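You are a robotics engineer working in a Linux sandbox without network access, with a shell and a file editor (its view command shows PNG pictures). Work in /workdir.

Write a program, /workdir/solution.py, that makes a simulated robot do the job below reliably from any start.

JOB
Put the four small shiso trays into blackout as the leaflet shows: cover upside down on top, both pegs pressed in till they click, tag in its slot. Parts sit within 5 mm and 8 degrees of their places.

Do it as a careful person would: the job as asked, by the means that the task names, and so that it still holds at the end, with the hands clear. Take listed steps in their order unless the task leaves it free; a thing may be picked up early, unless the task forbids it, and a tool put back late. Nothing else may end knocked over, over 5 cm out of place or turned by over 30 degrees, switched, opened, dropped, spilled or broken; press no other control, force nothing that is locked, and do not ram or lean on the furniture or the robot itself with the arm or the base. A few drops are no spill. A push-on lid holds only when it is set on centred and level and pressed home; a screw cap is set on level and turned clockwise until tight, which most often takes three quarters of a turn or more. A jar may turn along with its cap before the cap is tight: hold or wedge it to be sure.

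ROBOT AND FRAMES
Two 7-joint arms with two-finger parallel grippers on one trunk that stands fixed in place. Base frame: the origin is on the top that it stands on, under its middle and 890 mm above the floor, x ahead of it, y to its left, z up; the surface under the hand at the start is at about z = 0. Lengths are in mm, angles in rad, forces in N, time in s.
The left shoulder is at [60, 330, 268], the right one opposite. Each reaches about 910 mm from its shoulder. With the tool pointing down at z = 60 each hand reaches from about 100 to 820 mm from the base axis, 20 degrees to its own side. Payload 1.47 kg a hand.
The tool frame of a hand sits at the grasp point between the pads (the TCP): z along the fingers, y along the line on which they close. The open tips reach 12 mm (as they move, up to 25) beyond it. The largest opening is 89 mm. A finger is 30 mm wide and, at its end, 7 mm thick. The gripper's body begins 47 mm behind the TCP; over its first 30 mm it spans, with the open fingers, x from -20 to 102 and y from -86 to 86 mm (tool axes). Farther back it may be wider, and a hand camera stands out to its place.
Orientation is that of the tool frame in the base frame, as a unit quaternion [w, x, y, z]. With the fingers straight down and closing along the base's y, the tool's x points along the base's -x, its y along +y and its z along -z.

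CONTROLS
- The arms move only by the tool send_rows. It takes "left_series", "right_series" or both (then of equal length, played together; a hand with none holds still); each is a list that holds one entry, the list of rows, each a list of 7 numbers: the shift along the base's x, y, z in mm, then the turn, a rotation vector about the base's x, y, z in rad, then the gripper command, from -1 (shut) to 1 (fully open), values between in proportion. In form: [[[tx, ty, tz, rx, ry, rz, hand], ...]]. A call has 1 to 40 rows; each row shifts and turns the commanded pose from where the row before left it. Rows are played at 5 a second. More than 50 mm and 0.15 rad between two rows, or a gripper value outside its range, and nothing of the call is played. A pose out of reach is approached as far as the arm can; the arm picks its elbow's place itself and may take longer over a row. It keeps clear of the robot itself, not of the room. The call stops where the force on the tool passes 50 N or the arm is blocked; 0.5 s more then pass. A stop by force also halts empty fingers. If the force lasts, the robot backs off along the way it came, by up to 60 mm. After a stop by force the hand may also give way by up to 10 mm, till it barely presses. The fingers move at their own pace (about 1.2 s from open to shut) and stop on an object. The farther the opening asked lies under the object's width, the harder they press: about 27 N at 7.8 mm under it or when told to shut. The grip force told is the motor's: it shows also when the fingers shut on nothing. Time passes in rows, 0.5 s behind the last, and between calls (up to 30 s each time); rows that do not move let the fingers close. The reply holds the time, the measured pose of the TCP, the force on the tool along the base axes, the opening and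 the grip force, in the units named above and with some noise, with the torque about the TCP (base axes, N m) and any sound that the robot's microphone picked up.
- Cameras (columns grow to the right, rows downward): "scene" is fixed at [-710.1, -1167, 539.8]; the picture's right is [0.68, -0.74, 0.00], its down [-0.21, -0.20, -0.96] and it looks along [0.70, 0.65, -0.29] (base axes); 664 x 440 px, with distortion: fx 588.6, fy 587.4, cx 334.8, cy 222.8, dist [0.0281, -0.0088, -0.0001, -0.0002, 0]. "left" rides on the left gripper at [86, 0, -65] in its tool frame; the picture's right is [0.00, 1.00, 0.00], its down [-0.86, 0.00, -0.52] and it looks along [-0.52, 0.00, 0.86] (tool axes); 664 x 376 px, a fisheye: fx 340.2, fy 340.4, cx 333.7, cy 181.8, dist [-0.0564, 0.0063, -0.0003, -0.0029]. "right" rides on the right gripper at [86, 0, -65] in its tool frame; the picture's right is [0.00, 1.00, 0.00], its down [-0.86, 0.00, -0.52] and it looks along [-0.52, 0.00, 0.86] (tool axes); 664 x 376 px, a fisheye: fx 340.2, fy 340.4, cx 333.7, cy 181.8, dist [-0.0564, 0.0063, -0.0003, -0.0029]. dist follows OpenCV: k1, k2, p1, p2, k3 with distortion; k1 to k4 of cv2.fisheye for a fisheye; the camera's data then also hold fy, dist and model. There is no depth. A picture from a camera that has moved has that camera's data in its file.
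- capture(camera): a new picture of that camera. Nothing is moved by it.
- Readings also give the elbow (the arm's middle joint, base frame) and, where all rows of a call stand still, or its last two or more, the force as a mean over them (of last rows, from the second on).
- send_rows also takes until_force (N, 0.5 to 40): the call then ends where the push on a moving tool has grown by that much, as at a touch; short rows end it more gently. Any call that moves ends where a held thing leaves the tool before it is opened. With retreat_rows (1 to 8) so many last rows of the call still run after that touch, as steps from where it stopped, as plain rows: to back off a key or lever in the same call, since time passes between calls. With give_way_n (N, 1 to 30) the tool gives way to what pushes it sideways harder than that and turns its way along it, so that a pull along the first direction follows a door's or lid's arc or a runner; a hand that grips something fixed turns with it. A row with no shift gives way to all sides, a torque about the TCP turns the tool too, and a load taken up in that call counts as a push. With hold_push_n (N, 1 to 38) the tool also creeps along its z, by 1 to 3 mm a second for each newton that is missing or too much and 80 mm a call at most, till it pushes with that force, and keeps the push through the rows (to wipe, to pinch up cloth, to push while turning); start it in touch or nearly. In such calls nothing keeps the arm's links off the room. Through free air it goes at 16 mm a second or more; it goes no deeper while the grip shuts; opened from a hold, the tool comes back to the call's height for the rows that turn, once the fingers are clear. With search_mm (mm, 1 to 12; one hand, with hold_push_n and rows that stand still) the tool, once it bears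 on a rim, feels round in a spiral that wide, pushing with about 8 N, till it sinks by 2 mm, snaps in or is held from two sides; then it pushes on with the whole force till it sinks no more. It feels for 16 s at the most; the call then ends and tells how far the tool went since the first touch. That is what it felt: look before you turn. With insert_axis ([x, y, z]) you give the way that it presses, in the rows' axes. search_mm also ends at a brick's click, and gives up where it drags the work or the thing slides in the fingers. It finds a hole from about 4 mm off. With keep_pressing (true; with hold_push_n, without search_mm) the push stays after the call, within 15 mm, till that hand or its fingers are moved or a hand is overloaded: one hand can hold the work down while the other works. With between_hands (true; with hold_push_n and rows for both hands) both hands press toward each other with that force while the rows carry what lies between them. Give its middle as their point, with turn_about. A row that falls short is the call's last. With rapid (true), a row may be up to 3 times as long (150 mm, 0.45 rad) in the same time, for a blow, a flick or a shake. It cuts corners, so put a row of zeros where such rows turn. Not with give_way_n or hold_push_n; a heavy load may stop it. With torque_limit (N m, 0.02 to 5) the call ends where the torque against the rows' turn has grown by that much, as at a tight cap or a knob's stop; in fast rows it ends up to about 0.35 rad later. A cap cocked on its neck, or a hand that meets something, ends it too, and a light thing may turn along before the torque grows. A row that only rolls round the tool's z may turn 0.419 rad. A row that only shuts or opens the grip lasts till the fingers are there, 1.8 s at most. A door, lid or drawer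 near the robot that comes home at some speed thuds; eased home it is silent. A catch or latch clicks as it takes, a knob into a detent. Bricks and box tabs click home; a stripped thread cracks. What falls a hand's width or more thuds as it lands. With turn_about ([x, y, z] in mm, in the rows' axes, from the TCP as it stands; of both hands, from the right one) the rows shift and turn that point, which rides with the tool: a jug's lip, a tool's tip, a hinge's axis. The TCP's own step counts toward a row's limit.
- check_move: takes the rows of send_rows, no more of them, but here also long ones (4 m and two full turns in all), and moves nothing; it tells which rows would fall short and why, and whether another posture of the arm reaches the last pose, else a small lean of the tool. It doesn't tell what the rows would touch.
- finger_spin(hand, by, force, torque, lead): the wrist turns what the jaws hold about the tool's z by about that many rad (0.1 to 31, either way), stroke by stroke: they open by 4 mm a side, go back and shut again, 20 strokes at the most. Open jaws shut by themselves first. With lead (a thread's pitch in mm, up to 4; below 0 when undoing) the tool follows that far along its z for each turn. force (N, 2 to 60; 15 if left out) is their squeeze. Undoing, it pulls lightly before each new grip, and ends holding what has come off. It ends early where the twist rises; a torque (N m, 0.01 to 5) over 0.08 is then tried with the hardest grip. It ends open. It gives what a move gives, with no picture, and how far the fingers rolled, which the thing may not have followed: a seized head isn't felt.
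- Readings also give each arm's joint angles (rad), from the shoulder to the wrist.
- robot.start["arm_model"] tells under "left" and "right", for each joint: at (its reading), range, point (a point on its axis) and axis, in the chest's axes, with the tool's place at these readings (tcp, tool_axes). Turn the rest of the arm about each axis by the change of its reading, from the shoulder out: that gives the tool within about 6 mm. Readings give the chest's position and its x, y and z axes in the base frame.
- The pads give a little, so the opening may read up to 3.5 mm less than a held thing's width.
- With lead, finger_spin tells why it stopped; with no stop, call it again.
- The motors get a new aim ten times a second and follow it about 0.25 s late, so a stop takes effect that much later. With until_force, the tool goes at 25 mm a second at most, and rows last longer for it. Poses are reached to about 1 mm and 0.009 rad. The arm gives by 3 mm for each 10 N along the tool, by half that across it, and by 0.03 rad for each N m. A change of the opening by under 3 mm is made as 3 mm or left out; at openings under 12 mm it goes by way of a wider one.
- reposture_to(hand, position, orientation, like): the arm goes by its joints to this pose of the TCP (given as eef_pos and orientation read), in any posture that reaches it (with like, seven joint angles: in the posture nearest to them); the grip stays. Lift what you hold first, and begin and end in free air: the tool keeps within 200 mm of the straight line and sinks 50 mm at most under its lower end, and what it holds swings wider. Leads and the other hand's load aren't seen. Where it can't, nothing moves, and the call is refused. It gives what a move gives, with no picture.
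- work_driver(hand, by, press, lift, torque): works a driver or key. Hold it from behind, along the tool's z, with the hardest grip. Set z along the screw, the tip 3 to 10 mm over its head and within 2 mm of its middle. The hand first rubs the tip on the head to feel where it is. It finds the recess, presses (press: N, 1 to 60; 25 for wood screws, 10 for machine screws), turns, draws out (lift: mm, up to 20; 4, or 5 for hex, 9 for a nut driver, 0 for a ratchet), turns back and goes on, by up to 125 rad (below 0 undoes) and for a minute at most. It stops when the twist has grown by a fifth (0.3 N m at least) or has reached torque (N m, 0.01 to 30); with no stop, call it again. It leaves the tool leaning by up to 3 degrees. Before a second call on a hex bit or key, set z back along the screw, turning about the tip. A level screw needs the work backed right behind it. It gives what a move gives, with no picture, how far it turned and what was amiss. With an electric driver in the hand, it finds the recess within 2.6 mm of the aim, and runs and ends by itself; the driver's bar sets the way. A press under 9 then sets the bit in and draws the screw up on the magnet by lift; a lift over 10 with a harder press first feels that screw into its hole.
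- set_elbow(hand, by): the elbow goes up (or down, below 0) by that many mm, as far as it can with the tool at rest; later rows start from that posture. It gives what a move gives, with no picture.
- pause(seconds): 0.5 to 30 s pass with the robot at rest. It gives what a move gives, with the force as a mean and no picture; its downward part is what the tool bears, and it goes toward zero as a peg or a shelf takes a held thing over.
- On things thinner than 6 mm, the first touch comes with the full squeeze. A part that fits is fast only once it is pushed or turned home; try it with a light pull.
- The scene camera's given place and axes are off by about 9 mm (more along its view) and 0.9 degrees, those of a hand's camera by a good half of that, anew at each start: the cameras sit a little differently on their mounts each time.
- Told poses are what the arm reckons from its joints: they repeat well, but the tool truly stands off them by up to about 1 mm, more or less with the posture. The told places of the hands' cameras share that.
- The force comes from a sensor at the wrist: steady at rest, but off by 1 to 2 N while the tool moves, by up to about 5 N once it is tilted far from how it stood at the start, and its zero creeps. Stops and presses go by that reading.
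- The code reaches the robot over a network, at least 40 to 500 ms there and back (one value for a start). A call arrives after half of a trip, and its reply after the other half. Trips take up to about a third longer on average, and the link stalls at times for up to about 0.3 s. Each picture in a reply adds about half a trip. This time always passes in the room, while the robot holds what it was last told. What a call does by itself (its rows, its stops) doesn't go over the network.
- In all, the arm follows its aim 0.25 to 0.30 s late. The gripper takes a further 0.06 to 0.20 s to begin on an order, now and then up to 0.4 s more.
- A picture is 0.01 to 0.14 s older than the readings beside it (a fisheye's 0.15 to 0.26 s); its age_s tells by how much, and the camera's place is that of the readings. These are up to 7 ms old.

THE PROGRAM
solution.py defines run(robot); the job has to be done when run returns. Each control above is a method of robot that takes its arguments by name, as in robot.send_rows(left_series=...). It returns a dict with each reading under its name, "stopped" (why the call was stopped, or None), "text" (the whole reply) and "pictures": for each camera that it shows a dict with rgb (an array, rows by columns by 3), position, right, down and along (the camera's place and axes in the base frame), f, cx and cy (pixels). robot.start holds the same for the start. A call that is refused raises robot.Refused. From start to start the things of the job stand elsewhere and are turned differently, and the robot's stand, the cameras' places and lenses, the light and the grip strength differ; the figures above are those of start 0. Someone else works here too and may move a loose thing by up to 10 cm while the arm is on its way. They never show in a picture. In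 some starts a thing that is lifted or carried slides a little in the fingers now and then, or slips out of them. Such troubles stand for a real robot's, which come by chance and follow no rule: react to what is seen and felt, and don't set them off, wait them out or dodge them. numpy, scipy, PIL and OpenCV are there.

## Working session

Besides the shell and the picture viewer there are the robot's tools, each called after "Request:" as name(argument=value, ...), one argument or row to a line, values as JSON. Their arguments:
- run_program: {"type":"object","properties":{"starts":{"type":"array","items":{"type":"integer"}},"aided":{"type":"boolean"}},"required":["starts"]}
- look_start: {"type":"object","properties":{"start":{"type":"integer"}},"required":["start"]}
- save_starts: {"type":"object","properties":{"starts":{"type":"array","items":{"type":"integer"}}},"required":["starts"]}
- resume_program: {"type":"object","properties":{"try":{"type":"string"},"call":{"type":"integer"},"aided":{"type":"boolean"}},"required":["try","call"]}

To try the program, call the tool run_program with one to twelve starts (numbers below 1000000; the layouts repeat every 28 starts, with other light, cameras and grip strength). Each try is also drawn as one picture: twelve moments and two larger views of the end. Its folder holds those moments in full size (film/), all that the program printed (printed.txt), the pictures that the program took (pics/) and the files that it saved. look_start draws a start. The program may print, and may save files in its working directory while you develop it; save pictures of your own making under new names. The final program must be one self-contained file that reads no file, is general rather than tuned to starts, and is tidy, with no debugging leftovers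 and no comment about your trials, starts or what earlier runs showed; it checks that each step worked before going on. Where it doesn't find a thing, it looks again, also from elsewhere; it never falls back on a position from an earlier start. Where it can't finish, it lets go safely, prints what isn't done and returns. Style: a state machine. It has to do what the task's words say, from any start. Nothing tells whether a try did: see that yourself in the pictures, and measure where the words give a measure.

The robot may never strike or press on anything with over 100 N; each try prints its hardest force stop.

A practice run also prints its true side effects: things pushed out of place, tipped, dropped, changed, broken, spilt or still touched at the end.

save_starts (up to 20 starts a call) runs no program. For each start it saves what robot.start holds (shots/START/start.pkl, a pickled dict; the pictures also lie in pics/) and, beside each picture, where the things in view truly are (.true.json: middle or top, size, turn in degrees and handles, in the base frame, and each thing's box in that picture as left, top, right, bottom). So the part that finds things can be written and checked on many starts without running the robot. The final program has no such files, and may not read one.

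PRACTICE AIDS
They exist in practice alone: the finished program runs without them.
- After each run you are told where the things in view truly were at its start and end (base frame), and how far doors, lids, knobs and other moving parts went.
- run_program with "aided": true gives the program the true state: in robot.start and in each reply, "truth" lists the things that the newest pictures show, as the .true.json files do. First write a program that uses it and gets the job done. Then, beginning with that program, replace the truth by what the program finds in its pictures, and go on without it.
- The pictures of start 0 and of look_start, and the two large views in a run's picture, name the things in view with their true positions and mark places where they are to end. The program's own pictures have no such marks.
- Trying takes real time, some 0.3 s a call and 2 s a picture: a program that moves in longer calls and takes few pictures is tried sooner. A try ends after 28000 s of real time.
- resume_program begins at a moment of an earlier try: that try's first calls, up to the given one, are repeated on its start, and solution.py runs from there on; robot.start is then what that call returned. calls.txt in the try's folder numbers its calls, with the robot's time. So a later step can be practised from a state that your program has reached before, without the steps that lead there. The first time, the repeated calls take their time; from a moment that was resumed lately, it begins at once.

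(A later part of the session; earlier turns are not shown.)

View /workdir/view/m.png

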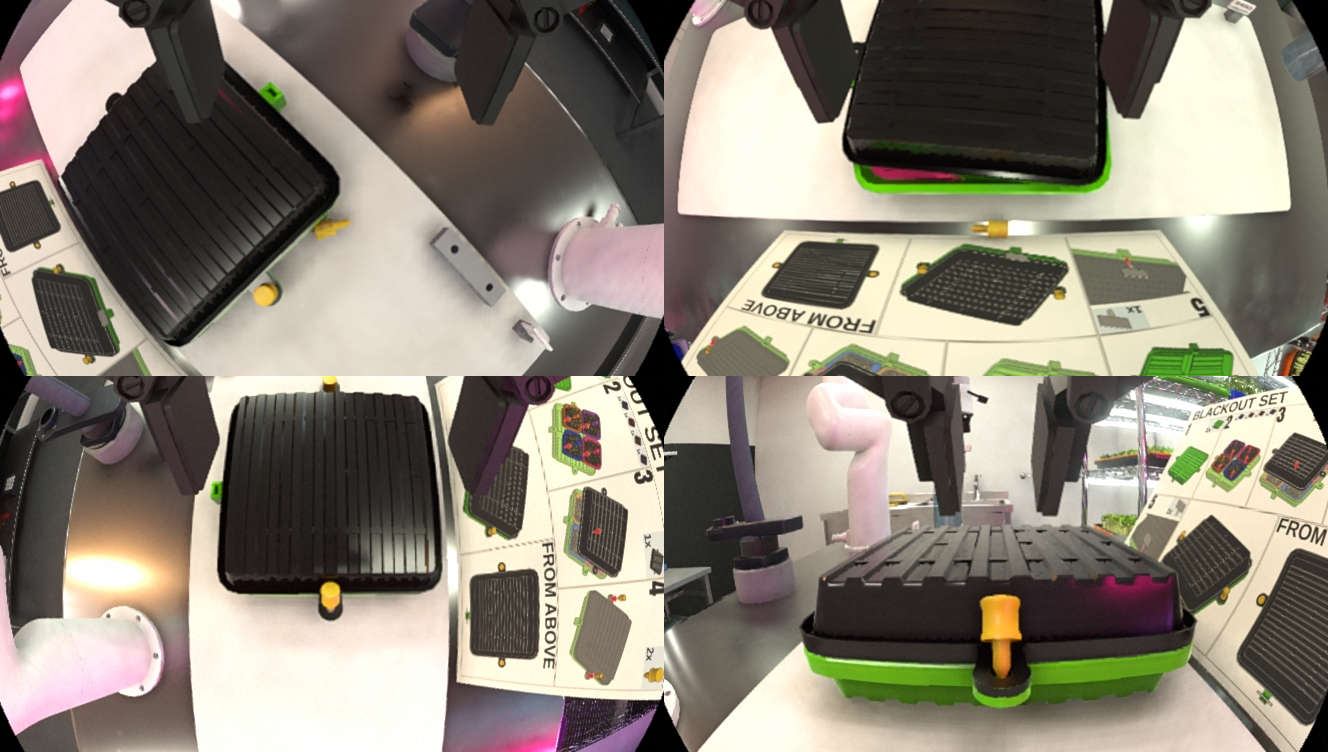

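```bash
cd /workdir && wc -l src/*.py && cat src/a_head.py src/b_arm.py
```

```text
   135 src/a_head.py
   395 src/b_arm.py
   247 src/c_parts.py
   120 src/d_shapes.py
   454 src/e_eyes.py
   328 src/f_plans.py
   427 src/g_job.py
  2106 total
"""Blackout set: four shiso trays into the watering tray, the cover upside down on top,
two pegs pressed home and the crop tag in its slot.

Lengths are in mm and angles in rad. A pose is a pair (position, rotation matrix) in the base frame.
"""
import collections
import functools
import itertools

import cv2
import numpy as np
from scipy.linalg import block_diag
from scipy.optimize import minimize
from scipy.spatial import ConvexHull
from scipy.spatial.transform import Rotation

DEG = np.pi / 180
X, Y, Z = np.eye(3)
DOWN = np.diag([-1.0, 1.0, -1.0])
SIDES = ("left", "right")


class Trouble(Exception):
    """A step did not work; the state machine decides how to go on."""


class Unreachable(Trouble):
    """No clear way was found for a move."""


class Slipped(Trouble):
    """A held thing left the fingers."""


class Moved(Trouble):
    """A thing is not where the plan expected it."""


# ---------------------------------------------------------------- geometry

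def vec(*values):
    return np.array(values, float)


def unit(v):
    return v / np.linalg.norm(v, axis=-1, keepdims=True)


def turn(rotvec):
    return Rotation.from_rotvec(rotvec).as_matrix()


def rotvec(matrix):
    return Rotation.from_matrix(matrix).as_rotvec()


def heading(angle):
    return vec(np.cos(angle), np.sin(angle), 0)


def bearing(v):
    return np.arctan2(v[1], v[0])


def wrap(angle, period=2 * np.pi):
    return (angle + period / 2) % period - period / 2


def tool_axes(along, closing):
    """Tool orientation whose fingers point `along` and close along `closing`."""
    z = unit(along)
    y = unit(closing - z * (closing @ z))
    return np.column_stack([np.cross(y, z), y, z])


def pointing_down(yaw):
    return turn(Z * yaw) @ DOWN


def compose(a, b):
    return a[0] + a[1] @ b[0], a[1] @ b[1]


def inverse(a):
    return -a[1].T @ a[0], a[1].T


def shifted(pose, offset):
    return pose[0] + offset, pose[1]


def backed(pose, distance):
    """A tool pose drawn back along the fingers."""
    return pose[0] - pose[1][:, 2] * distance, pose[1]


def at_height(pose, z):
    return vec(pose[0][0], pose[0][1], z), pose[1]


def level(position, yaw):
    return np.array(position, float), turn(Z * yaw)


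def yaw_of(pose):
    return bearing(pose[1][:, 0])


def between(a, b, fraction):
    return a[0] + (b[0] - a[0]) * fraction, turn(rotvec(b[1] @ a[1].T) * fraction) @ a[1]


def pieces(a, b, step, angle):
    """How many even steps lead from one pose to the other."""
    return int(np.ceil(max(1, np.linalg.norm(b[0] - a[0]) / step, np.linalg.norm(rotvec(b[1] @ a[1].T)) / angle)))


def apart(a, b):
    """How far two poses differ, with 0.01 rad counted as a millimetre."""
    return max(np.linalg.norm(a[0] - b[0]), 100 * np.linalg.norm(rotvec(a[1] @ b[1].T)))


class Box:
    """An obstacle: a box with rounded edges."""

    def __init__(self, centre, size, radius=0.0, axes=np.eye(3)):
        self.centre, self.size, self.radius, self.axes = vec(*centre), vec(*size), radius, axes
        self.half = np.maximum(self.size / 2 - radius, 0)

    def placed(self, pose):
        return Box(pose[0] + pose[1] @ self.centre, self.size, self.radius, pose[1] @ self.axes)

    def distance(self, points):
        d = np.abs((points - self.centre) @ self.axes) - self.half
        return np.linalg.norm(np.maximum(d, 0), axis=-1) + np.minimum(d.max(-1), 0) - self.radius

# ---------------------------------------------------------------- the robot

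FULL_OPENING = 89.0
PARKED = vec(0.6, -0.75, -1.3, 1.7, -0.7, 1.6, -1.2)
STRIDES = vec(0.45, 0.45, 0.45, 0.45, 0.6, 0.6, 1.2)
SIDE_GIVE = 0.12
CAMERA_PLACE, CAMERA_SLANT = vec(86, 0, -65), 25 * DEG
CAMERA_AIM = vec(-np.sin(CAMERA_SLANT), 0, np.cos(CAMERA_SLANT))
NO_LOAD = np.zeros((0, 4))
ROBOT_STAND = [Box((0, 0, 40), (130, 130, 140), 30), Box((-45, 0, 70), (190, 80, 50)),
               Box((-100, 0, 440), (50, 50, 800), 25, turn(Y * -14 * DEG))]


def tip_length(opening):
    """How far the finger tips stand beyond the TCP."""
    return float(np.interp(opening, [0, 16, 30, 50, 70, 89], [24.6, 25.2, 25, 23, 19, 12.5]))


def hand_spheres(opening):
    """The gripper as rows of (x, y, z, radius) in the tool frame."""
    tip, gap = tip_length(opening), opening / 2
    knuckle = np.interp(opening, [0, 40, 89], [47, 62, 77]), np.interp(opening, [0, 40, 89], [-46, -50, -68])
    rows = []
    for s in (-1, 1):
        rows += [(x, s * (gap + 3.5), tip - z, 3.5) for x in np.linspace(-12, 12, 5) for z in (3.5, 9)]
        rows += [(x, s * (gap + 6.5), tip - z, 6.5) for x in (-9, 0, 9) for z in (17, 27, 37)]
        rows += [(x, s * (gap + 12), tip - 48, 10) for x in (-7, 7)]
        rows += [(0, s * knuckle[0], knuckle[1], 11), (0, s * (knuckle[0] + gap + 14) / 2, (knuckle[1] + tip - 48) / 2, 10)]
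        rows += [(0, s * 33, -68, 26), (0, s * 24, -100, 33), (0, s * 14, -130, 38)]
    rows += [(0, 0, -68, 26), (0, 0, -170, 42), (0, 42, -165, 15), (-42, 0, -92, 21), (-42, 0, -112, 21),
             (90, 0, -79, 23), (60, 0, -103, 13)]
    return np.array(rows, float)


HAND_COUNT = len(hand_spheres(0))


class Chain:
    """Kinematics of one arm; postures come as arrays of shape (n, 7)."""

    def __init__(self, start, side):
        model = start["arm_model"][side]
        chest = np.array(start["chest position"], float)
        self.at = np.array(model["at"])
        self.low, self.high = np.array(model["range"]).T
        self.points = np.array(model["point"]) + chest
        self.axes = unit(np.array(model["axis"]))
        self.tcp = np.array(model["tcp"]) + chest
        self.tool = Rotation.from_matrix(np.array(model["tool_axes"]).T).as_matrix()
        self.skew = np.array([np.cross(np.eye(3), a) for a in self.axes])
        self.skew2 = self.skew @ self.skew
        self.base = self.points[0]

    def forward(self, q):
        """TCP, tool axes, joint axes and joint points."""
        n = len(q)
        rot, shift = np.tile(np.eye(3), (n, 1, 1)), np.zeros((n, 3))
        axes, points = np.empty((n, 7, 3)), np.empty((n, 7, 3))
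        sin, ver = np.sin(q - self.at), 1 - np.cos(q - self.at)
        for i in range(7):
            axes[:, i], points[:, i] = rot @ self.axes[i], rot @ self.points[i] + shift
            rot = rot @ (np.eye(3) + sin[:, i, None, None] * self.skew[i] + ver[:, i, None, None] * self.skew2[i])
            shift = points[:, i] - rot @ self.points[i]
        return rot @ self.tcp + shift, rot @ self.tool, axes, points

    def pose(self, q):
        tcp, tool, _, _ = self.forward(q[None])
        return tcp[0], tool[0]

    def step(self, q, position, rotation, damping):
        """The smallest joint step toward a pose, and the error left before it."""
        tcp, tool, axes, points = self.forward(q)
        spin = Rotation.from_matrix(rotation @ tool.transpose(0, 2, 1)).as_rotvec()
        error = np.hstack([(position - tcp) / 300, spin])
        jt = np.concatenate([np.cross(axes, tcp[:, None] - points) / 300, axes], 2)
        dq = (jt @ np.linalg.solve(jt.transpose(0, 2, 1) @ jt + damping * np.eye(6), error[..., None]))[..., 0]
        return dq / np.maximum(1, np.abs(dq).max(1) / 0.5)[:, None], np.linalg.norm(error, axis=1)

    def agility(self, q):
        """How far postures are from a singular one."""
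        tcp, _, axes, points = self.forward(q)
        return np.linalg.svd(np.concatenate([np.cross(axes, tcp[:, None] - points) / 300, axes], 2), compute_uv=False)[:, -1]

    def solve(self, position, rotation, rng):
        """Postures for n poses, each from a random guess, and which of them reach their pose."""
        q = rng.uniform(self.low * 0.85, self.high * 0.85, (len(position), 7))
        q[:, 1] *= 0.6
        q[:, 2] *= 0.5
        q[:, 3] = rng.uniform(1.0, 2.8, len(q))
        for _ in range(36):
            dq, error = self.step(q, position, rotation, 1e-3)
            q = np.clip(q + dq, self.low + 0.14, self.high - 0.12)
        return q, error < 2e-3

    def track(self, q, positions, rotations):
        """Follows paths of shape (steps, n, ...) as the controller does; gives the postures and which paths hold."""
        trace, good = [q], np.ones(len(q), bool)
        for position, rotation in zip(positions, rotations):
            for _ in range(3):
                dq, error = self.step(q, position, rotation, 1e-5)
                q = q + dq
            good &= (error < 6e-3) & (np.abs(q - trace[-1]).max(1) < 0.6)
            trace.append(q)
        return np.array(trace), good

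    def slack(self, q):
        return np.minimum(q - self.low, self.high - q).min(-1)

    def spheres(self, q, in_hand):
        """Centres (n, m, 3) and radii of the arm: 4 for the column, 4 upper arm, 5 forearm, 2 wrist, then `in_hand`."""
        tcp, tool, axes, p = self.forward(q)
        fore = unit(p[:, 4] - p[:, 3] - axes[:, 4] * ((p[:, 4] - p[:, 3]) * axes[:, 4]).sum(1, keepdims=True))
        crook = p[:, 3] + 60 * fore
        parts = [p[:, 0] - Z * h for h in (220, 150, 80, 0)]
        parts += [p[:, 1] + (p[:, 2] - p[:, 1]) * f for f in (0.25, 0.5, 0.75)] + [p[:, 3]]
        parts += [crook + (p[:, 4] - crook) * f for f in (0.2, 0.4, 0.6, 0.8, 1.0)]
        parts += [p[:, 6] - tool[:, :, 2] * h for h in (55, 100)]
        radii = [56, 52, 56, 72, 72, 62, 56, 72, 60, 48, 46, 54, 58, 48, 48]
        hand = tcp[:, None] + in_hand[:, :3] @ tool.transpose(0, 2, 1)
        return np.concatenate([np.stack(parts, 1), hand], 1), np.r_[radii, in_hand[:, 3]]


def sphere_gap(a, radii_a, b, radii_b):
    """Least gap between two sets of spheres, for each posture."""
    square = (a * a).sum(-1)[..., :, None] + (b * b).sum(-1)[..., None, :] - 2 * a @ b.swapaxes(-1, -2)
    return (np.sqrt(np.maximum(square, 0)) - radii_a[:, None] - radii_b).min((-1, -2))


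class Link:
    """The connection to the robot, with its newest readings."""

    def __init__(self, robot):
        self.robot, self.readings, self.sounds = robot, robot.start, []
        self.rng = np.random.default_rng(0)
        self.arms = {side: Arm(self, side) for side in SIDES}

    def call(self, name, **arguments):
        try:
            self.readings = getattr(self.robot, name)(**arguments)
        except self.robot.Refused as refusal:
            raise Unreachable(str(refusal)) from None
        self.sounds += [line for line in self.readings["text"].splitlines() if line.startswith("heard")]
        stopped = self.readings["stopped"]
        if stopped and "left the tool" in stopped:
            raise Slipped(stopped)
        return stopped

    def heard(self, *words):
        return any(word in sound for word in words for sound in self.sounds)

    def rest(self, seconds=0.5):
        self.call("pause", seconds=seconds)


class Plan:
    """One way for an arm to follow a path: its postures on the way, and what that costs."""

    def __init__(self, arm, choice, path, opening, obstacles, postures, marks, cost):
        self.arm, self.choice, self.path, self.opening, self.obstacles = arm, choice, path, opening, obstacles
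        self.postures, self.marks, self.cost = postures, marks, cost
        self.entry, self.exit = postures[0], postures[-1]

    def carries(self, load, first, last, obstacles):
        """Whether a load (spheres in the tool frame) stays clear between two poses of the path."""
        postures = self.postures[self.marks[first]:self.marks[last] + 1]
        return self.arm.clearance(postures, obstacles, np.vstack([hand_spheres(20), load]), self.arm.other.parked()).min() > 0

    def renewed(self):
        """The path for the things as they were last seen, if the arm can follow it from where it stands."""
        path = self.choice()
        change = max(apart(a, b) for a, b in zip(path, self.path))
        if change > 25 or change > 3 and not self.arm.plans([(None, path, 0)], self.obstacles, self.opening, start=self.arm.posture):
            raise Moved("the way has to be planned anew")
        return path


class Arm:
    """One arm: readings, collision-checked planning and moves."""

    def __init__(self, link, side):
        self.link, self.side = link, side
        self.chain = Chain(link.robot.start, side)
        self.asked = FULL_OPENING
        self.load = NO_LOAD

    def read(self, name):
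        return np.array(self.link.readings[f"{self.side}_{name}"], float)

    @property
    def pose(self):
        return self.read("eef_pos"), Rotation.from_quat(np.roll(self.read("orientation"), -1)).as_matrix()

    @property
    def posture(self):
        return self.read("joint angles")

    @property
    def opening(self):
        return float(self.read("gripper_width"))

    @property
    def force(self):
        return self.read("wrist_force")

    @property
    def other(self):
        return self.link.arms[SIDES[1 - SIDES.index(self.side)]]

    def shape(self):
        return np.vstack([hand_spheres(self.opening), self.load])

    def body(self, posture=None, shape=None):
        """The larger spheres of the arm, as it stands or in another posture, with the housings of its shoulder."""
        posture, shape = self.posture if posture is None else posture, self.shape() if shape is None else shape
        (centres,), radii = self.chain.spheres(posture[None], shape[shape[:, 3] > 9])
        across = self.chain.forward(posture[None])[2][0, 1]
        housings = [centres[k] + across * offset for k, offset in ((3, 68), (3, -68), (4, 58), (4, -58))]
        return np.vstack([centres, housings]), np.r_[radii[:3] + 10, radii[3:], [56] * 4]

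    def parked(self):
        return self.body(PARKED, hand_spheres(FULL_OPENING))

    def clearance(self, q, obstacles, shape, beside):
        """Room to spare for each posture, with the other arm's spheres `beside`; links are asked more room than fingers."""
        centres, radii = self.chain.spheres(q, shape)
        moving, padded = centres[:, 4:], radii[4:] + np.clip(radii[4:] - 10, 0, 30) * 0.4
        room = (moving[..., 2] - padded).min(1) + 1.0
        for box in obstacles + ROBOT_STAND:
            room = np.minimum(room, (box.distance(moving) - padded).min(1))
        coarse = np.flatnonzero(radii > 9)
        ends = coarse[coarse >= 13]
        room = np.minimum(room, sphere_gap(centres[:, ends], radii[ends], centres[:, :8], radii[:8]) + 4)
        room = np.minimum(room, sphere_gap(centres[:, 10:13], radii[10:13], centres[:, :4], radii[:4]) + 10)
        margins = np.where(np.arange(len(shape)) < HAND_COUNT, 32, 10)
        room = np.minimum(room, sphere_gap(centres[:, 15:], radii[15:] + margins, centres[:, :3], radii[:3]))
        hand = coarse[coarse >= 15]
        room = np.minimum(room, sphere_gap(centres[:, hand], radii[hand], centres[:, 8:12], radii[8:12]) + 4)
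        return np.minimum(room, sphere_gap(centres[:, coarse], radii[coarse], *beside) - 15)

    def plans(self, options, obstacles, opening, beside=None, guesses=12, start=None):
        """Ways to follow one of the options (choice, poses, penalty), cheapest first.

        All options have as many poses. With `start`, they begin in that posture."""
        if not options:
            return []
        beside = self.other.parked() if beside is None else beside
        ways = [[np.array([o[1][k][j] for o in options]) for j in (0, 1)] for k in range(len(options[0][1]))]
        positions, rotations, marks = [ways[0][0]], [ways[0][1]], [0]
        for (p0, r0), (p1, r1) in zip(ways, ways[1:]):
            spin = rotvec(r1 @ r0.transpose(0, 2, 1))
            count = int(np.ceil(max(np.linalg.norm(p1 - p0, axis=1).max() / 45, np.linalg.norm(spin, axis=1).max() / 0.2, 1)))
            for f in np.arange(1, count + 1) / count:
                positions.append(p0 + (p1 - p0) * f)
                rotations.append(turn(spin * f) @ r0)
            marks.append(marks[-1] + count)
        positions, rotations = np.array(positions), np.array(rotations)
        reach = np.linalg.norm(positions - 247 * rotations[..., 2] - self.chain.base, axis=-1)
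        index = np.flatnonzero((reach.max(0) < 730) & (reach.min(0) > 170))
        if not len(index):
            return []
        if start is None:
            index = np.repeat(index, guesses)
            q, solved = self.chain.solve(positions[0, index], rotations[0, index], self.link.rng)
            index, q = index[solved], q[solved]
        else:
            q = np.tile(start, (len(index), 1))
        if not len(index):
            return []
        trace, good = self.chain.track(q, positions[1:, index], rotations[1:, index])
        ahead = trace if start is None else trace[1:]
        slack = self.chain.slack(ahead).min(0)
        good &= (slack > (0.07 if start is None else 0.02)) & (trace[..., 3].min(0) > 0.4)
        elbow = np.min([self.chain.forward(q)[3][:, 3, 2] for q in trace[::3]], 0)
        cost = (np.array([options[i][2] for i in index]) + 4 * np.maximum(0, 0.35 - slack) + np.maximum(0, 520 - elbow) / 150
                + 0.12 * np.linalg.norm(trace[0] - self.posture, axis=1) + 0.15 * np.abs(trace[..., 4]).max(0)
                + 0.15 * np.abs(trace[..., 2]).max(0) + 2 * np.maximum(0, 0.9 - trace[..., 3].min(0))
                + 0.3 * np.abs(np.diff(trace, axis=0)).max((0, 2), initial=0))
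        keep, room, shape = np.flatnonzero(good), np.full(len(index), np.inf), hand_spheres(opening)
        for k in sorted(range(len(ahead)), key=lambda k: positions[k - len(ahead), :, 2].mean()):
            if len(keep):
                room[keep] = np.minimum(room[keep], self.clearance(ahead[k, keep], obstacles, shape, beside))
                keep = keep[room[keep] > 0]
        cost += np.maximum(0, 6 - room) / 6
        if len(keep):
            cost[keep] += 25 * np.maximum(0, 0.14 - np.min([self.chain.agility(q[keep]) for q in trace[::2]], 0))
        return [Plan(self, *options[index[k]][:2], opening, obstacles, trace[:, k], marks, cost[k]) for k in keep[np.argsort(cost[keep])]]

    def route(self, here, goal, obstacles, shape, beside):
        """Postures that lead by straight joint moves to the goal, clear of the obstacles, or None."""
        least = min(12.0, *(self.clearance(np.array([here, goal]), obstacles, shape, beside) - 3))

        def free(a, b):
            steps = np.linspace(a, b, 3 + int(np.abs(b - a).max() / 0.05))[1:-1]
            return self.clearance(steps, obstacles, shape, beside).min() > least

        if free(here, goal):
            return [goal]
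        rng = self.link.rng
        for spread in (0.3, 0.6, 1.0):
            vias = here + (goal - here) * rng.uniform(0.1, 0.9, (80, 1)) + rng.normal(0, spread, (80, 7))
            vias = np.clip(vias, self.chain.low + 0.15, self.chain.high - 0.15)
            vias = vias[(self.clearance(vias, obstacles, shape, beside) > 25) & (self.chain.forward(vias)[0][:, 2] < 700)]
            length = np.linalg.norm(vias - here, axis=1) + np.linalg.norm(vias - goal, axis=1)
            for via in vias[np.argsort(length)[:25]]:
                if free(here, via) and free(via, goal):
                    return [via, goal]
        return None

    def reposture(self, goal, obstacles):
        """Goes to a posture by the joints, in pieces short enough to keep to the checked route."""
        if np.abs(goal - self.posture).max() < 0.02:
            return
        stations = self.route(self.posture, goal, obstacles, self.shape(), self.other.body())
        if stations is None:
            raise Unreachable(f"no free route for the {self.side} arm")
        for station in stations:
            here = self.posture
            postures = np.linspace(here, station, 2 + int((np.abs(station - here) / STRIDES).max()))
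            for a, b in zip(postures, postures[1:]):
                self.glide(a, b)

    def glide(self, a, b):
        """One move by the joints, or two shorter ones where the robot refuses it."""
        position, rotation = self.chain.pose(b)
        orientation = np.roll(Rotation.from_matrix(rotation).as_quat(), 1)
        try:
            stopped = self.link.call("reposture_to", hand=self.side, position=position.tolist(),
                                     orientation=orientation.tolist(), like=b.tolist())
        except Unreachable:
            if np.abs(b - a).max() < 0.12:
                raise
            self.glide(a, (a + b) / 2)
            self.glide((a + b) / 2, b)
        else:
            if stopped:
                raise Trouble(stopped)

    def row(self, a, b, count=1):
        """The row that, played `count` times, leads from one pose to the other."""
        return [*((b[0] - a[0]) / count).tolist(), *(rotvec(b[1] @ a[1].T) / count).tolist(), self.asked / FULL_OPENING * 2 - 1]

    def rows(self, poses, step, angle):
        rows = []
        for a, b in zip([self.pose, *poses], poses):
            count = pieces(a, b, step, angle)
            rows += [self.row(a, b, count)] * count
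        return rows

    def still(self, count):
        return [[0.0] * 6 + [self.asked / FULL_OPENING * 2 - 1]] * count

    def miss(self, pose):
        return apart(self.pose, pose)

    def send(self, rows, **settings):
        """Plays rows; tells whether they ended early, which only a call with settings may."""
        for first in range(0, len(rows), 40):
            stopped = self.link.call("send_rows", **{f"{self.side}_series": [rows[first:first + 40]]}, **settings)
            if stopped and not settings:
                raise Trouble(stopped)
            if stopped:
                return True
        return False

    def move(self, *poses, step=40.0, angle=0.14, within=4.0):
        """Follows the poses in straight lines, corrects the end once if need be, and checks that the tool arrived."""
        if len(poses) > 1 or self.miss(poses[0]) > 0.5:
            self.send(self.rows(poses, step, angle) + self.still(2))
        if within < self.miss(poses[-1]) < 25:
            self.send(self.rows(poses[-1:], step, angle) + self.still(2))
        if self.miss(poses[-1]) > 7:
            raise Unreachable(f"the {self.side} hand fell short of its aim")

    def feel(self, target, force, step=3.0):
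        """Moves toward a pose till the push has grown by `force`; tells whether it touched."""
        return self.send(self.rows([target], step, 0.05) + self.still(1), until_force=force)

    def press(self, most):
        """Presses down step by step till a snap is heard or the force is reached, and eases off; tells whether it snapped.

        Each step takes back the sideways give of the loaded arm."""
        (start, _), zero, steps = self.pose, self.force, []
        self.link.sounds.clear()
        while len(steps) < 12 and (self.force - zero)[2] < most and not self.link.heard("snap", "click"):
            aside = np.clip(start - self.pose[0] + (self.force - zero) * SIDE_GIVE, -2.5, 2.5)
            steps.append(vec(*aside[:2], -1.8))
            self.send([self.row((start, DOWN), (start + steps[-1], DOWN))] + self.still(2))
        self.send([self.row((start + sum(steps), DOWN), (start, DOWN), 2)] * 2 + self.still(2))
        return self.link.heard("snap", "click")

    def grip(self, opening):
        self.asked = float(np.clip(opening, 0, FULL_OPENING))
        self.send(self.still(3))
        return self.opening
```

```bash
cd /workdir && cat src/c_parts.py
```

```text
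# ---------------------------------------------------------------- the parts
# Watering tray ("tray") and cover: origin in the middle of the rim plane, z out of the open side,
# ears along y; the tray's slot lies toward +x. Small tray ("pot"): origin under its middle.
# Peg: origin under the head, z toward the head's top. Tag: origin at the stem's end, x across the plate.

BOARD_TOP = 8.0
TRAY_DEPTH, EAR_END, EAR_WIDTH, EAR_THICK, HOLE, SLOT = 40.0, 147.0, 25.5, 6.0, 134.0, 131.0
SEATS = {"orange": (1, -1), "blue": (1, 1), "purple": (-1, -1), "pink": (-1, 1)}
SEAT_OFFSET, SEAT_DEPTH = 54.8, 34.0
PEGS = ("peg 1", "peg 2")
PARTS = ("tray", *SEATS, "cover", *PEGS, "tag")
PIVOT = vec(0, HOLE, -EAR_THICK / 2)
KNOB_WIDTH, HEAD_WIDTH, HEAD_LENGTH, SHANK_LENGTH, PEG_PROUD = 18.0, 18.0, 18.0, 18.0, 8.0
TAG_WIDTH, TAG_THICK, STEM_WIDTH, STEM_LENGTH, PLATE_MIDDLE = 46.0, 3.0, 9.5, 22.5, vec(1.5, 0, 36)
TURNED_OVER, LYING = (np.zeros(3), np.diag([-1.0, 1.0, -1.0])), np.column_stack([Z, -Y, X])
ON_ITS_HEAD = Z * HEAD_LENGTH, np.diag([1.0, -1.0, -1.0])

COVER_SPHERES = np.array([(x, y, -20, 22) for x in np.linspace(-98, 98, 6) for y in np.linspace(-98, 98, 6)]
                         + [(0, HOLE, -3, 13), (0, -HOLE, -3, 13)])
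POT_SPHERES = np.array([(x, y, 20, 20) for x in (-35, 0, 35) for y in (-35, 0, 35)], float)
PEG_SPHERES = np.array([(0, 0, -12, 6.0)])
TAG_SPHERES = np.array([(0, 0, 5, 5), (0, -14, 36, 10), (0, 14, 36, 10)], float)


def placed(spheres, pose):
    return np.column_stack([spheres[:, :3] @ pose[1].T + pose[0], spheres[:, 3]])


def spun(pose, angle):
    """The pose turned about its own z."""
    return pose[0], pose[1] @ turn(Z * angle)


def fingers_at(tip, along, closing, width):
    """The tool pose that has the finger tips at a point when they are `width` apart."""
    return tip - along * tip_length(width), tool_axes(along, closing)


def ear_grasp(angle, sign, reach=8.0, offset=6.0):
    """Across the round ear at +y; set off the middle of the pads, it lets the cover turn from 35 to -90 degrees.

    At 0 the fingers point along the ear; at positive angles the wrist is on the open side."""
    along, across = -Y * np.cos(angle) - Z * np.sin(angle), Z * np.cos(angle) - Y * np.sin(angle)
    return fingers_at(PIVOT + along * reach + across * offset, along, X * sign, EAR_WIDTH)


def knob_grasp(tilt, sign):
    along = -Z * np.cos(tilt) - X * np.sin(tilt)
    return fingers_at(Z * 56 + along * (8 - 10 * np.sin(tilt)), along, Y * sign, KNOB_WIDTH)


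def corner_grasp(corner, tilt, closing, width):
    """Fingers that lean by `tilt` toward +x, with the lower corner of their ends at a point."""
    along, across = -Z * np.cos(tilt) - X * np.sin(tilt), X * np.cos(tilt) - Z * np.sin(tilt)
    return fingers_at(corner - across * 15, along, closing, width)


def standing_peg_grasp(tilt, sign):
    return corner_grasp(vec(np.interp(tilt / DEG, [0, 45], [15, 5]), 0, 2.5), tilt, Y * sign, HEAD_WIDTH)


def lying_peg_grasp(tilt, sign):
    """Across the head of a peg whose x points up, with the fingers clear of the top under it."""
    return corner_grasp(vec(30 * np.cos(tilt) - 7.2, 0, np.interp(tilt / DEG, [32, 45], [10.5, 13]) - 30 * np.sin(tilt)), tilt, Y * sign, HEAD_WIDTH)


def peg_outline(angle):
    """How far a lying peg reaches either way along a level line at `angle` to its cross direction."""
    reach = np.array([(y, z) for y in (-9, 9) for z in (0, HEAD_LENGTH)] + [(0, -SHANK_LENGTH)]) @ vec(np.cos(angle), np.sin(angle))
    return reach.min(), reach.max()


def peg_pinch(angle, offset, tilt, sign):
    """Fingers that close on a lying peg along such a line, set off sideways from the middle of its head."""
    closing, side = Y * np.cos(angle) + Z * np.sin(angle), Z * np.cos(angle) - Y * np.sin(angle)
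    ground = closing * np.mean(peg_outline(angle)) + side * 9 * side[2] - X * 9, np.column_stack([-side, closing, X])
    return compose(ground, corner_grasp(vec(15 - tilt / DEG / 3 + offset, 0, 2), tilt, Y * sign, HEAD_WIDTH))


def peg_press(tilt, sign):
    """Shut fingers on the head's top."""
    return corner_grasp(vec(0 if tilt else 15, 0, HEAD_LENGTH), tilt, Y * sign, 0)


def standing_tag_grasp(tilt, sign):
    """On the upper half of the plate, which stands clear of the cover's skirt."""
    corner = vec(np.interp(tilt / DEG, [0, 20, 62], [15, 10, -5]), 0, 37.5)
    return compose(level([0, 0, 0], 90 * DEG), corner_grasp(corner, tilt, Y * sign, 3))


def lying_tag_grasp(tilt, sign, height=37, width=TAG_WIDTH):
    """Across a tag whose x points up, with the fingers leaning toward its upper end, or away from that if `tilt` is negative."""
    ground = spun((vec(-TAG_THICK / 2, 0, height), LYING), np.pi * (tilt < 0))
    return compose(ground, corner_grasp(vec(0 if tilt else 15, 0, 0.2), abs(tilt), Y * sign, width))


def raised(pivot, facing, angle):
    """The cover held at `pivot`, turned by `angle` from open side up; half way its open side looks toward `facing`."""
    ear = -facing * np.cos(angle) + Z * np.sin(angle)
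    normal = facing * np.sin(angle) + Z * np.cos(angle)
    axes = np.column_stack([np.cross(ear, normal), ear, normal])
    return pivot - axes @ PIVOT, axes


def stands(pose):
    return pose[1][2, 2] > 0.5


def lies(pose):
    """Whether a peg or the tag lies flat, which is with its x up."""
    return pose[1][2, 0] > 0.7


def plate(tag):
    return tag[0] + tag[1][:, 2] * PLATE_MIDDLE[2]


def tag_at(middle, axes):
    return middle - axes[:, 2] * PLATE_MIDDLE[2], axes


def kind(name):
    return "pot" if name in SEATS else name.split()[0]


LEAFLET_LEAN = turn(Y * 28.3 * DEG)
SHELL = [Box((0, 0, -6), (240, 240, 12), 3), Box((0, 0, -14), (215, 215, 28), 6), Box((0, 0, -20), (209, 209, 40), 6)]
EARS = Box((0, 0, -3), (25, 292, 6))
BOARD = Box((0, 0, -4), (320, 920, 8))
SHELVES = [Box((620, y, 500), (500, 700, 1400)) for y in (-900, 900)]
BULK = {"unseen": [Box((450, 0, 130), (600, 2200, 300)), *[box.placed(level([320, 0, 0], 0)) for box in SHELVES]],
        "board": [BOARD, Box((-138, 285, 10), (24, 100, 22)), Box((-138, 400, 13), (20, 32, 26)), *SHELVES],
        "leaflet": [Box(LEAFLET_LEAN @ vec(52, 0, 155), (120, 440, 320), 0, LEAFLET_LEAN)],
        "bottle": [Box((0, 0, 100), (104, 104, 280), 40)],
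        "tray": SHELL, "cover": SHELL,
        "pot": [Box((0, 0, 22), (107, 107, 44), 8), Box((0, 0, 50), (18, 18, 26), 4)],
        "peg": [Box((0, 0, 9), (18, 18, 18), 5), Box((0, 0, -9), (8, 8, 18), 3)],
        "tag": [Box((0, 0, 36), (4, 46, 28))]}

SMALL, FOOT = {"peg": HEAD_WIDTH, "tag": TAG_THICK}, {"tray": TRAY_DEPTH, "cover": TRAY_DEPTH, "board": BOARD_TOP}
# Tops that things lie on: whose it is, its middle, its half sides and the kinds that it bears.
TOPS = [("board", (0, 0, 0), (160, 460), ("tray", "cover", "pot", *SMALL)), ("board", (-138, 285, 20.5), (12, 50), SMALL),
        ("tray", (0, 0, -SEAT_DEPTH), (100, 100), ("pot",)), ("tray", (0, 0, 0), (100, 100), ("cover",)),
        ("cover", (0, 0, -TRAY_DEPTH), (103, 103), SMALL)]


class Scene(dict):
    """The pose of each thing as last seen, and where the parts belong."""

    def floor(self, name, point):
        """Height of the top on which a thing would lie at a point; parts count as lying on the board till that is found."""
        heights = [BOARD_TOP if "board" not in self and name in ("tray", "cover", *SEATS) else 0.0]
        for other, middle, half, bears in TOPS:
            if other in self and kind(name) in bears:
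                top, axes = compose(self[other], level(middle, 0))
                heights += [top[2]] * bool((np.abs((point - top) @ axes)[:2] < half).all())
        return max(heights)

    def resting(self, name, pose):
        """The nearest pose in which a thing lies flat on the top under it, or a small one stands in its hole."""
        (position, axes), small = pose, kind(name) in SMALL
        if small and abs(axes[2, 2]) < 0.7:
            along = unit(axes[:, 2] * [1, 1, 0])
            floor = self.floor(name, position + along * (33 if name == "tag" else 7))
            if name == "tag" and abs(axes[2, 1]) > 0.7:
                up = Z * np.sign(axes[2, 1])
                return at_height((position, np.column_stack([np.cross(up, along), up, along])), floor + TAG_WIDTH / 2)
            return at_height((position, np.column_stack([Z, np.cross(along, Z), along])), floor + SMALL[kind(name)] / 2)
        upright = level(position, yaw_of(pose))
        if name == "tag":
            return self.socket(pose) or at_height(upright, self.floor(name, position))
        if axes[2, 2] < 0:
            return at_height((position, upright[1] @ np.diag([1.0, -1.0, -1.0])), self.floor(name, position) + HEAD_LENGTH * small)
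        if not small:
            return at_height(upright, self.floor(name, position) + FOOT.get(name, 0))
        hole = min((place(end)[0] for place in (self.rack, self.hole) for end in (1, -1)), key=lambda hole: np.linalg.norm(hole - position))
        if hole[2] > 45:
            return level([*hole[:2], np.clip(position[2], hole[2], hole[2] + PEG_PROUD)], 0)
        return level([*position[:2], hole[2]], 0)

    def seat(self, colour):
        return compose(self["tray"], level([*vec(*SEATS[colour]) * SEAT_OFFSET, -SEAT_DEPTH], 0))

    def lid(self):
        return compose(self["tray"], TURNED_OVER)

    def hole(self, end):
        """The pose of a peg that is home; its x points away from the tray."""
        return compose(self["tray"], level([0, end * HOLE, EAR_THICK], end * 90 * DEG))

    def rack(self, end):
        """The pose of a peg in one of the two holes of the board's peg rack."""
        return compose(self["board"], level([-138, 285 + 30 * end, 21], 0))

    def holder(self):
        """The pose of the tag in the board's holder."""
        return compose(self["board"], level([-138.3, 400, 4], 0))

    def slot(self):
        return compose(self["tray"], level([SLOT, 0, -STEM_LENGTH], 0))

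    def socket(self, tag):
        """The holder or the slot, if a tag with that pose stands in it."""
        return next((place for place in (self.holder(), self.slot()) if stands(tag) and np.linalg.norm(place[0] - tag[0]) < 15), None)

    def offset(self, name, place):
        """Where a part is in the frame of a place, and by how much it is tilted and turned against it."""
        position, axes = compose(inverse(place), self[name])
        return position, np.arccos(np.clip(axes[2, 2], -1, 1)), bearing(axes[:, 0])

    def seated(self, colour):
        position, tilt, twist = self.offset(colour, self.seat(colour))
        return np.abs(position).max() < 3.5 and tilt < 4 * DEG and abs(wrap(twist, 90 * DEG)) < 5 * DEG

    def cover_hole(self, end):
        """The top of the hole in that ear of the laid cover which is nearer to the tray's."""
        holes = [self["cover"][0] + self["cover"][1] @ vec(0, y, -EAR_THICK) for y in (HOLE, -HOLE)]
        return min(holes, key=lambda hole: np.linalg.norm(hole - self.hole(end)[0]))

    def misfit(self, end):
        """How far that hole of the cover lies beside the tray's."""
        return np.linalg.norm((self.cover_hole(end) - self.hole(end)[0])[:2])

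    def covered(self, slack):
        """Whether the cover lies upside down on the tray, with its holes within `slack` of the tray's."""
        position, tilt, _ = self.offset("cover", self.lid())
        return tilt < 6 * DEG and abs(position[2]) < 9 and max(self.misfit(1), self.misfit(-1)) < slack

    def peg_in(self, place):
        """The peg that stands in a hole, if there is one."""
        for name in filter(self.get, PEGS):
            position, tilt, _ = self.offset(name, place)
            if np.linalg.norm(position[:2]) < 10 and position[2] < 24 and tilt < 25 * DEG:
                return name
        return None

    def tagged(self):
        position, tilt, twist = self.offset("tag", self.slot())
        return np.abs(position).max() < 4 and tilt < 8 * DEG and abs(wrap(twist, np.pi)) < 8 * DEG

    def obstacles(self, *without):
        """Boxes for all things but the named ones; "ears" names the ears of tray and cover."""
        ears = [] if "ears" in without else [EARS]
        return [box.placed(self[name]) for name in self if name not in without
                for box in BULK[kind(name)] + (ears if name in ("tray", "cover") else [])]
```

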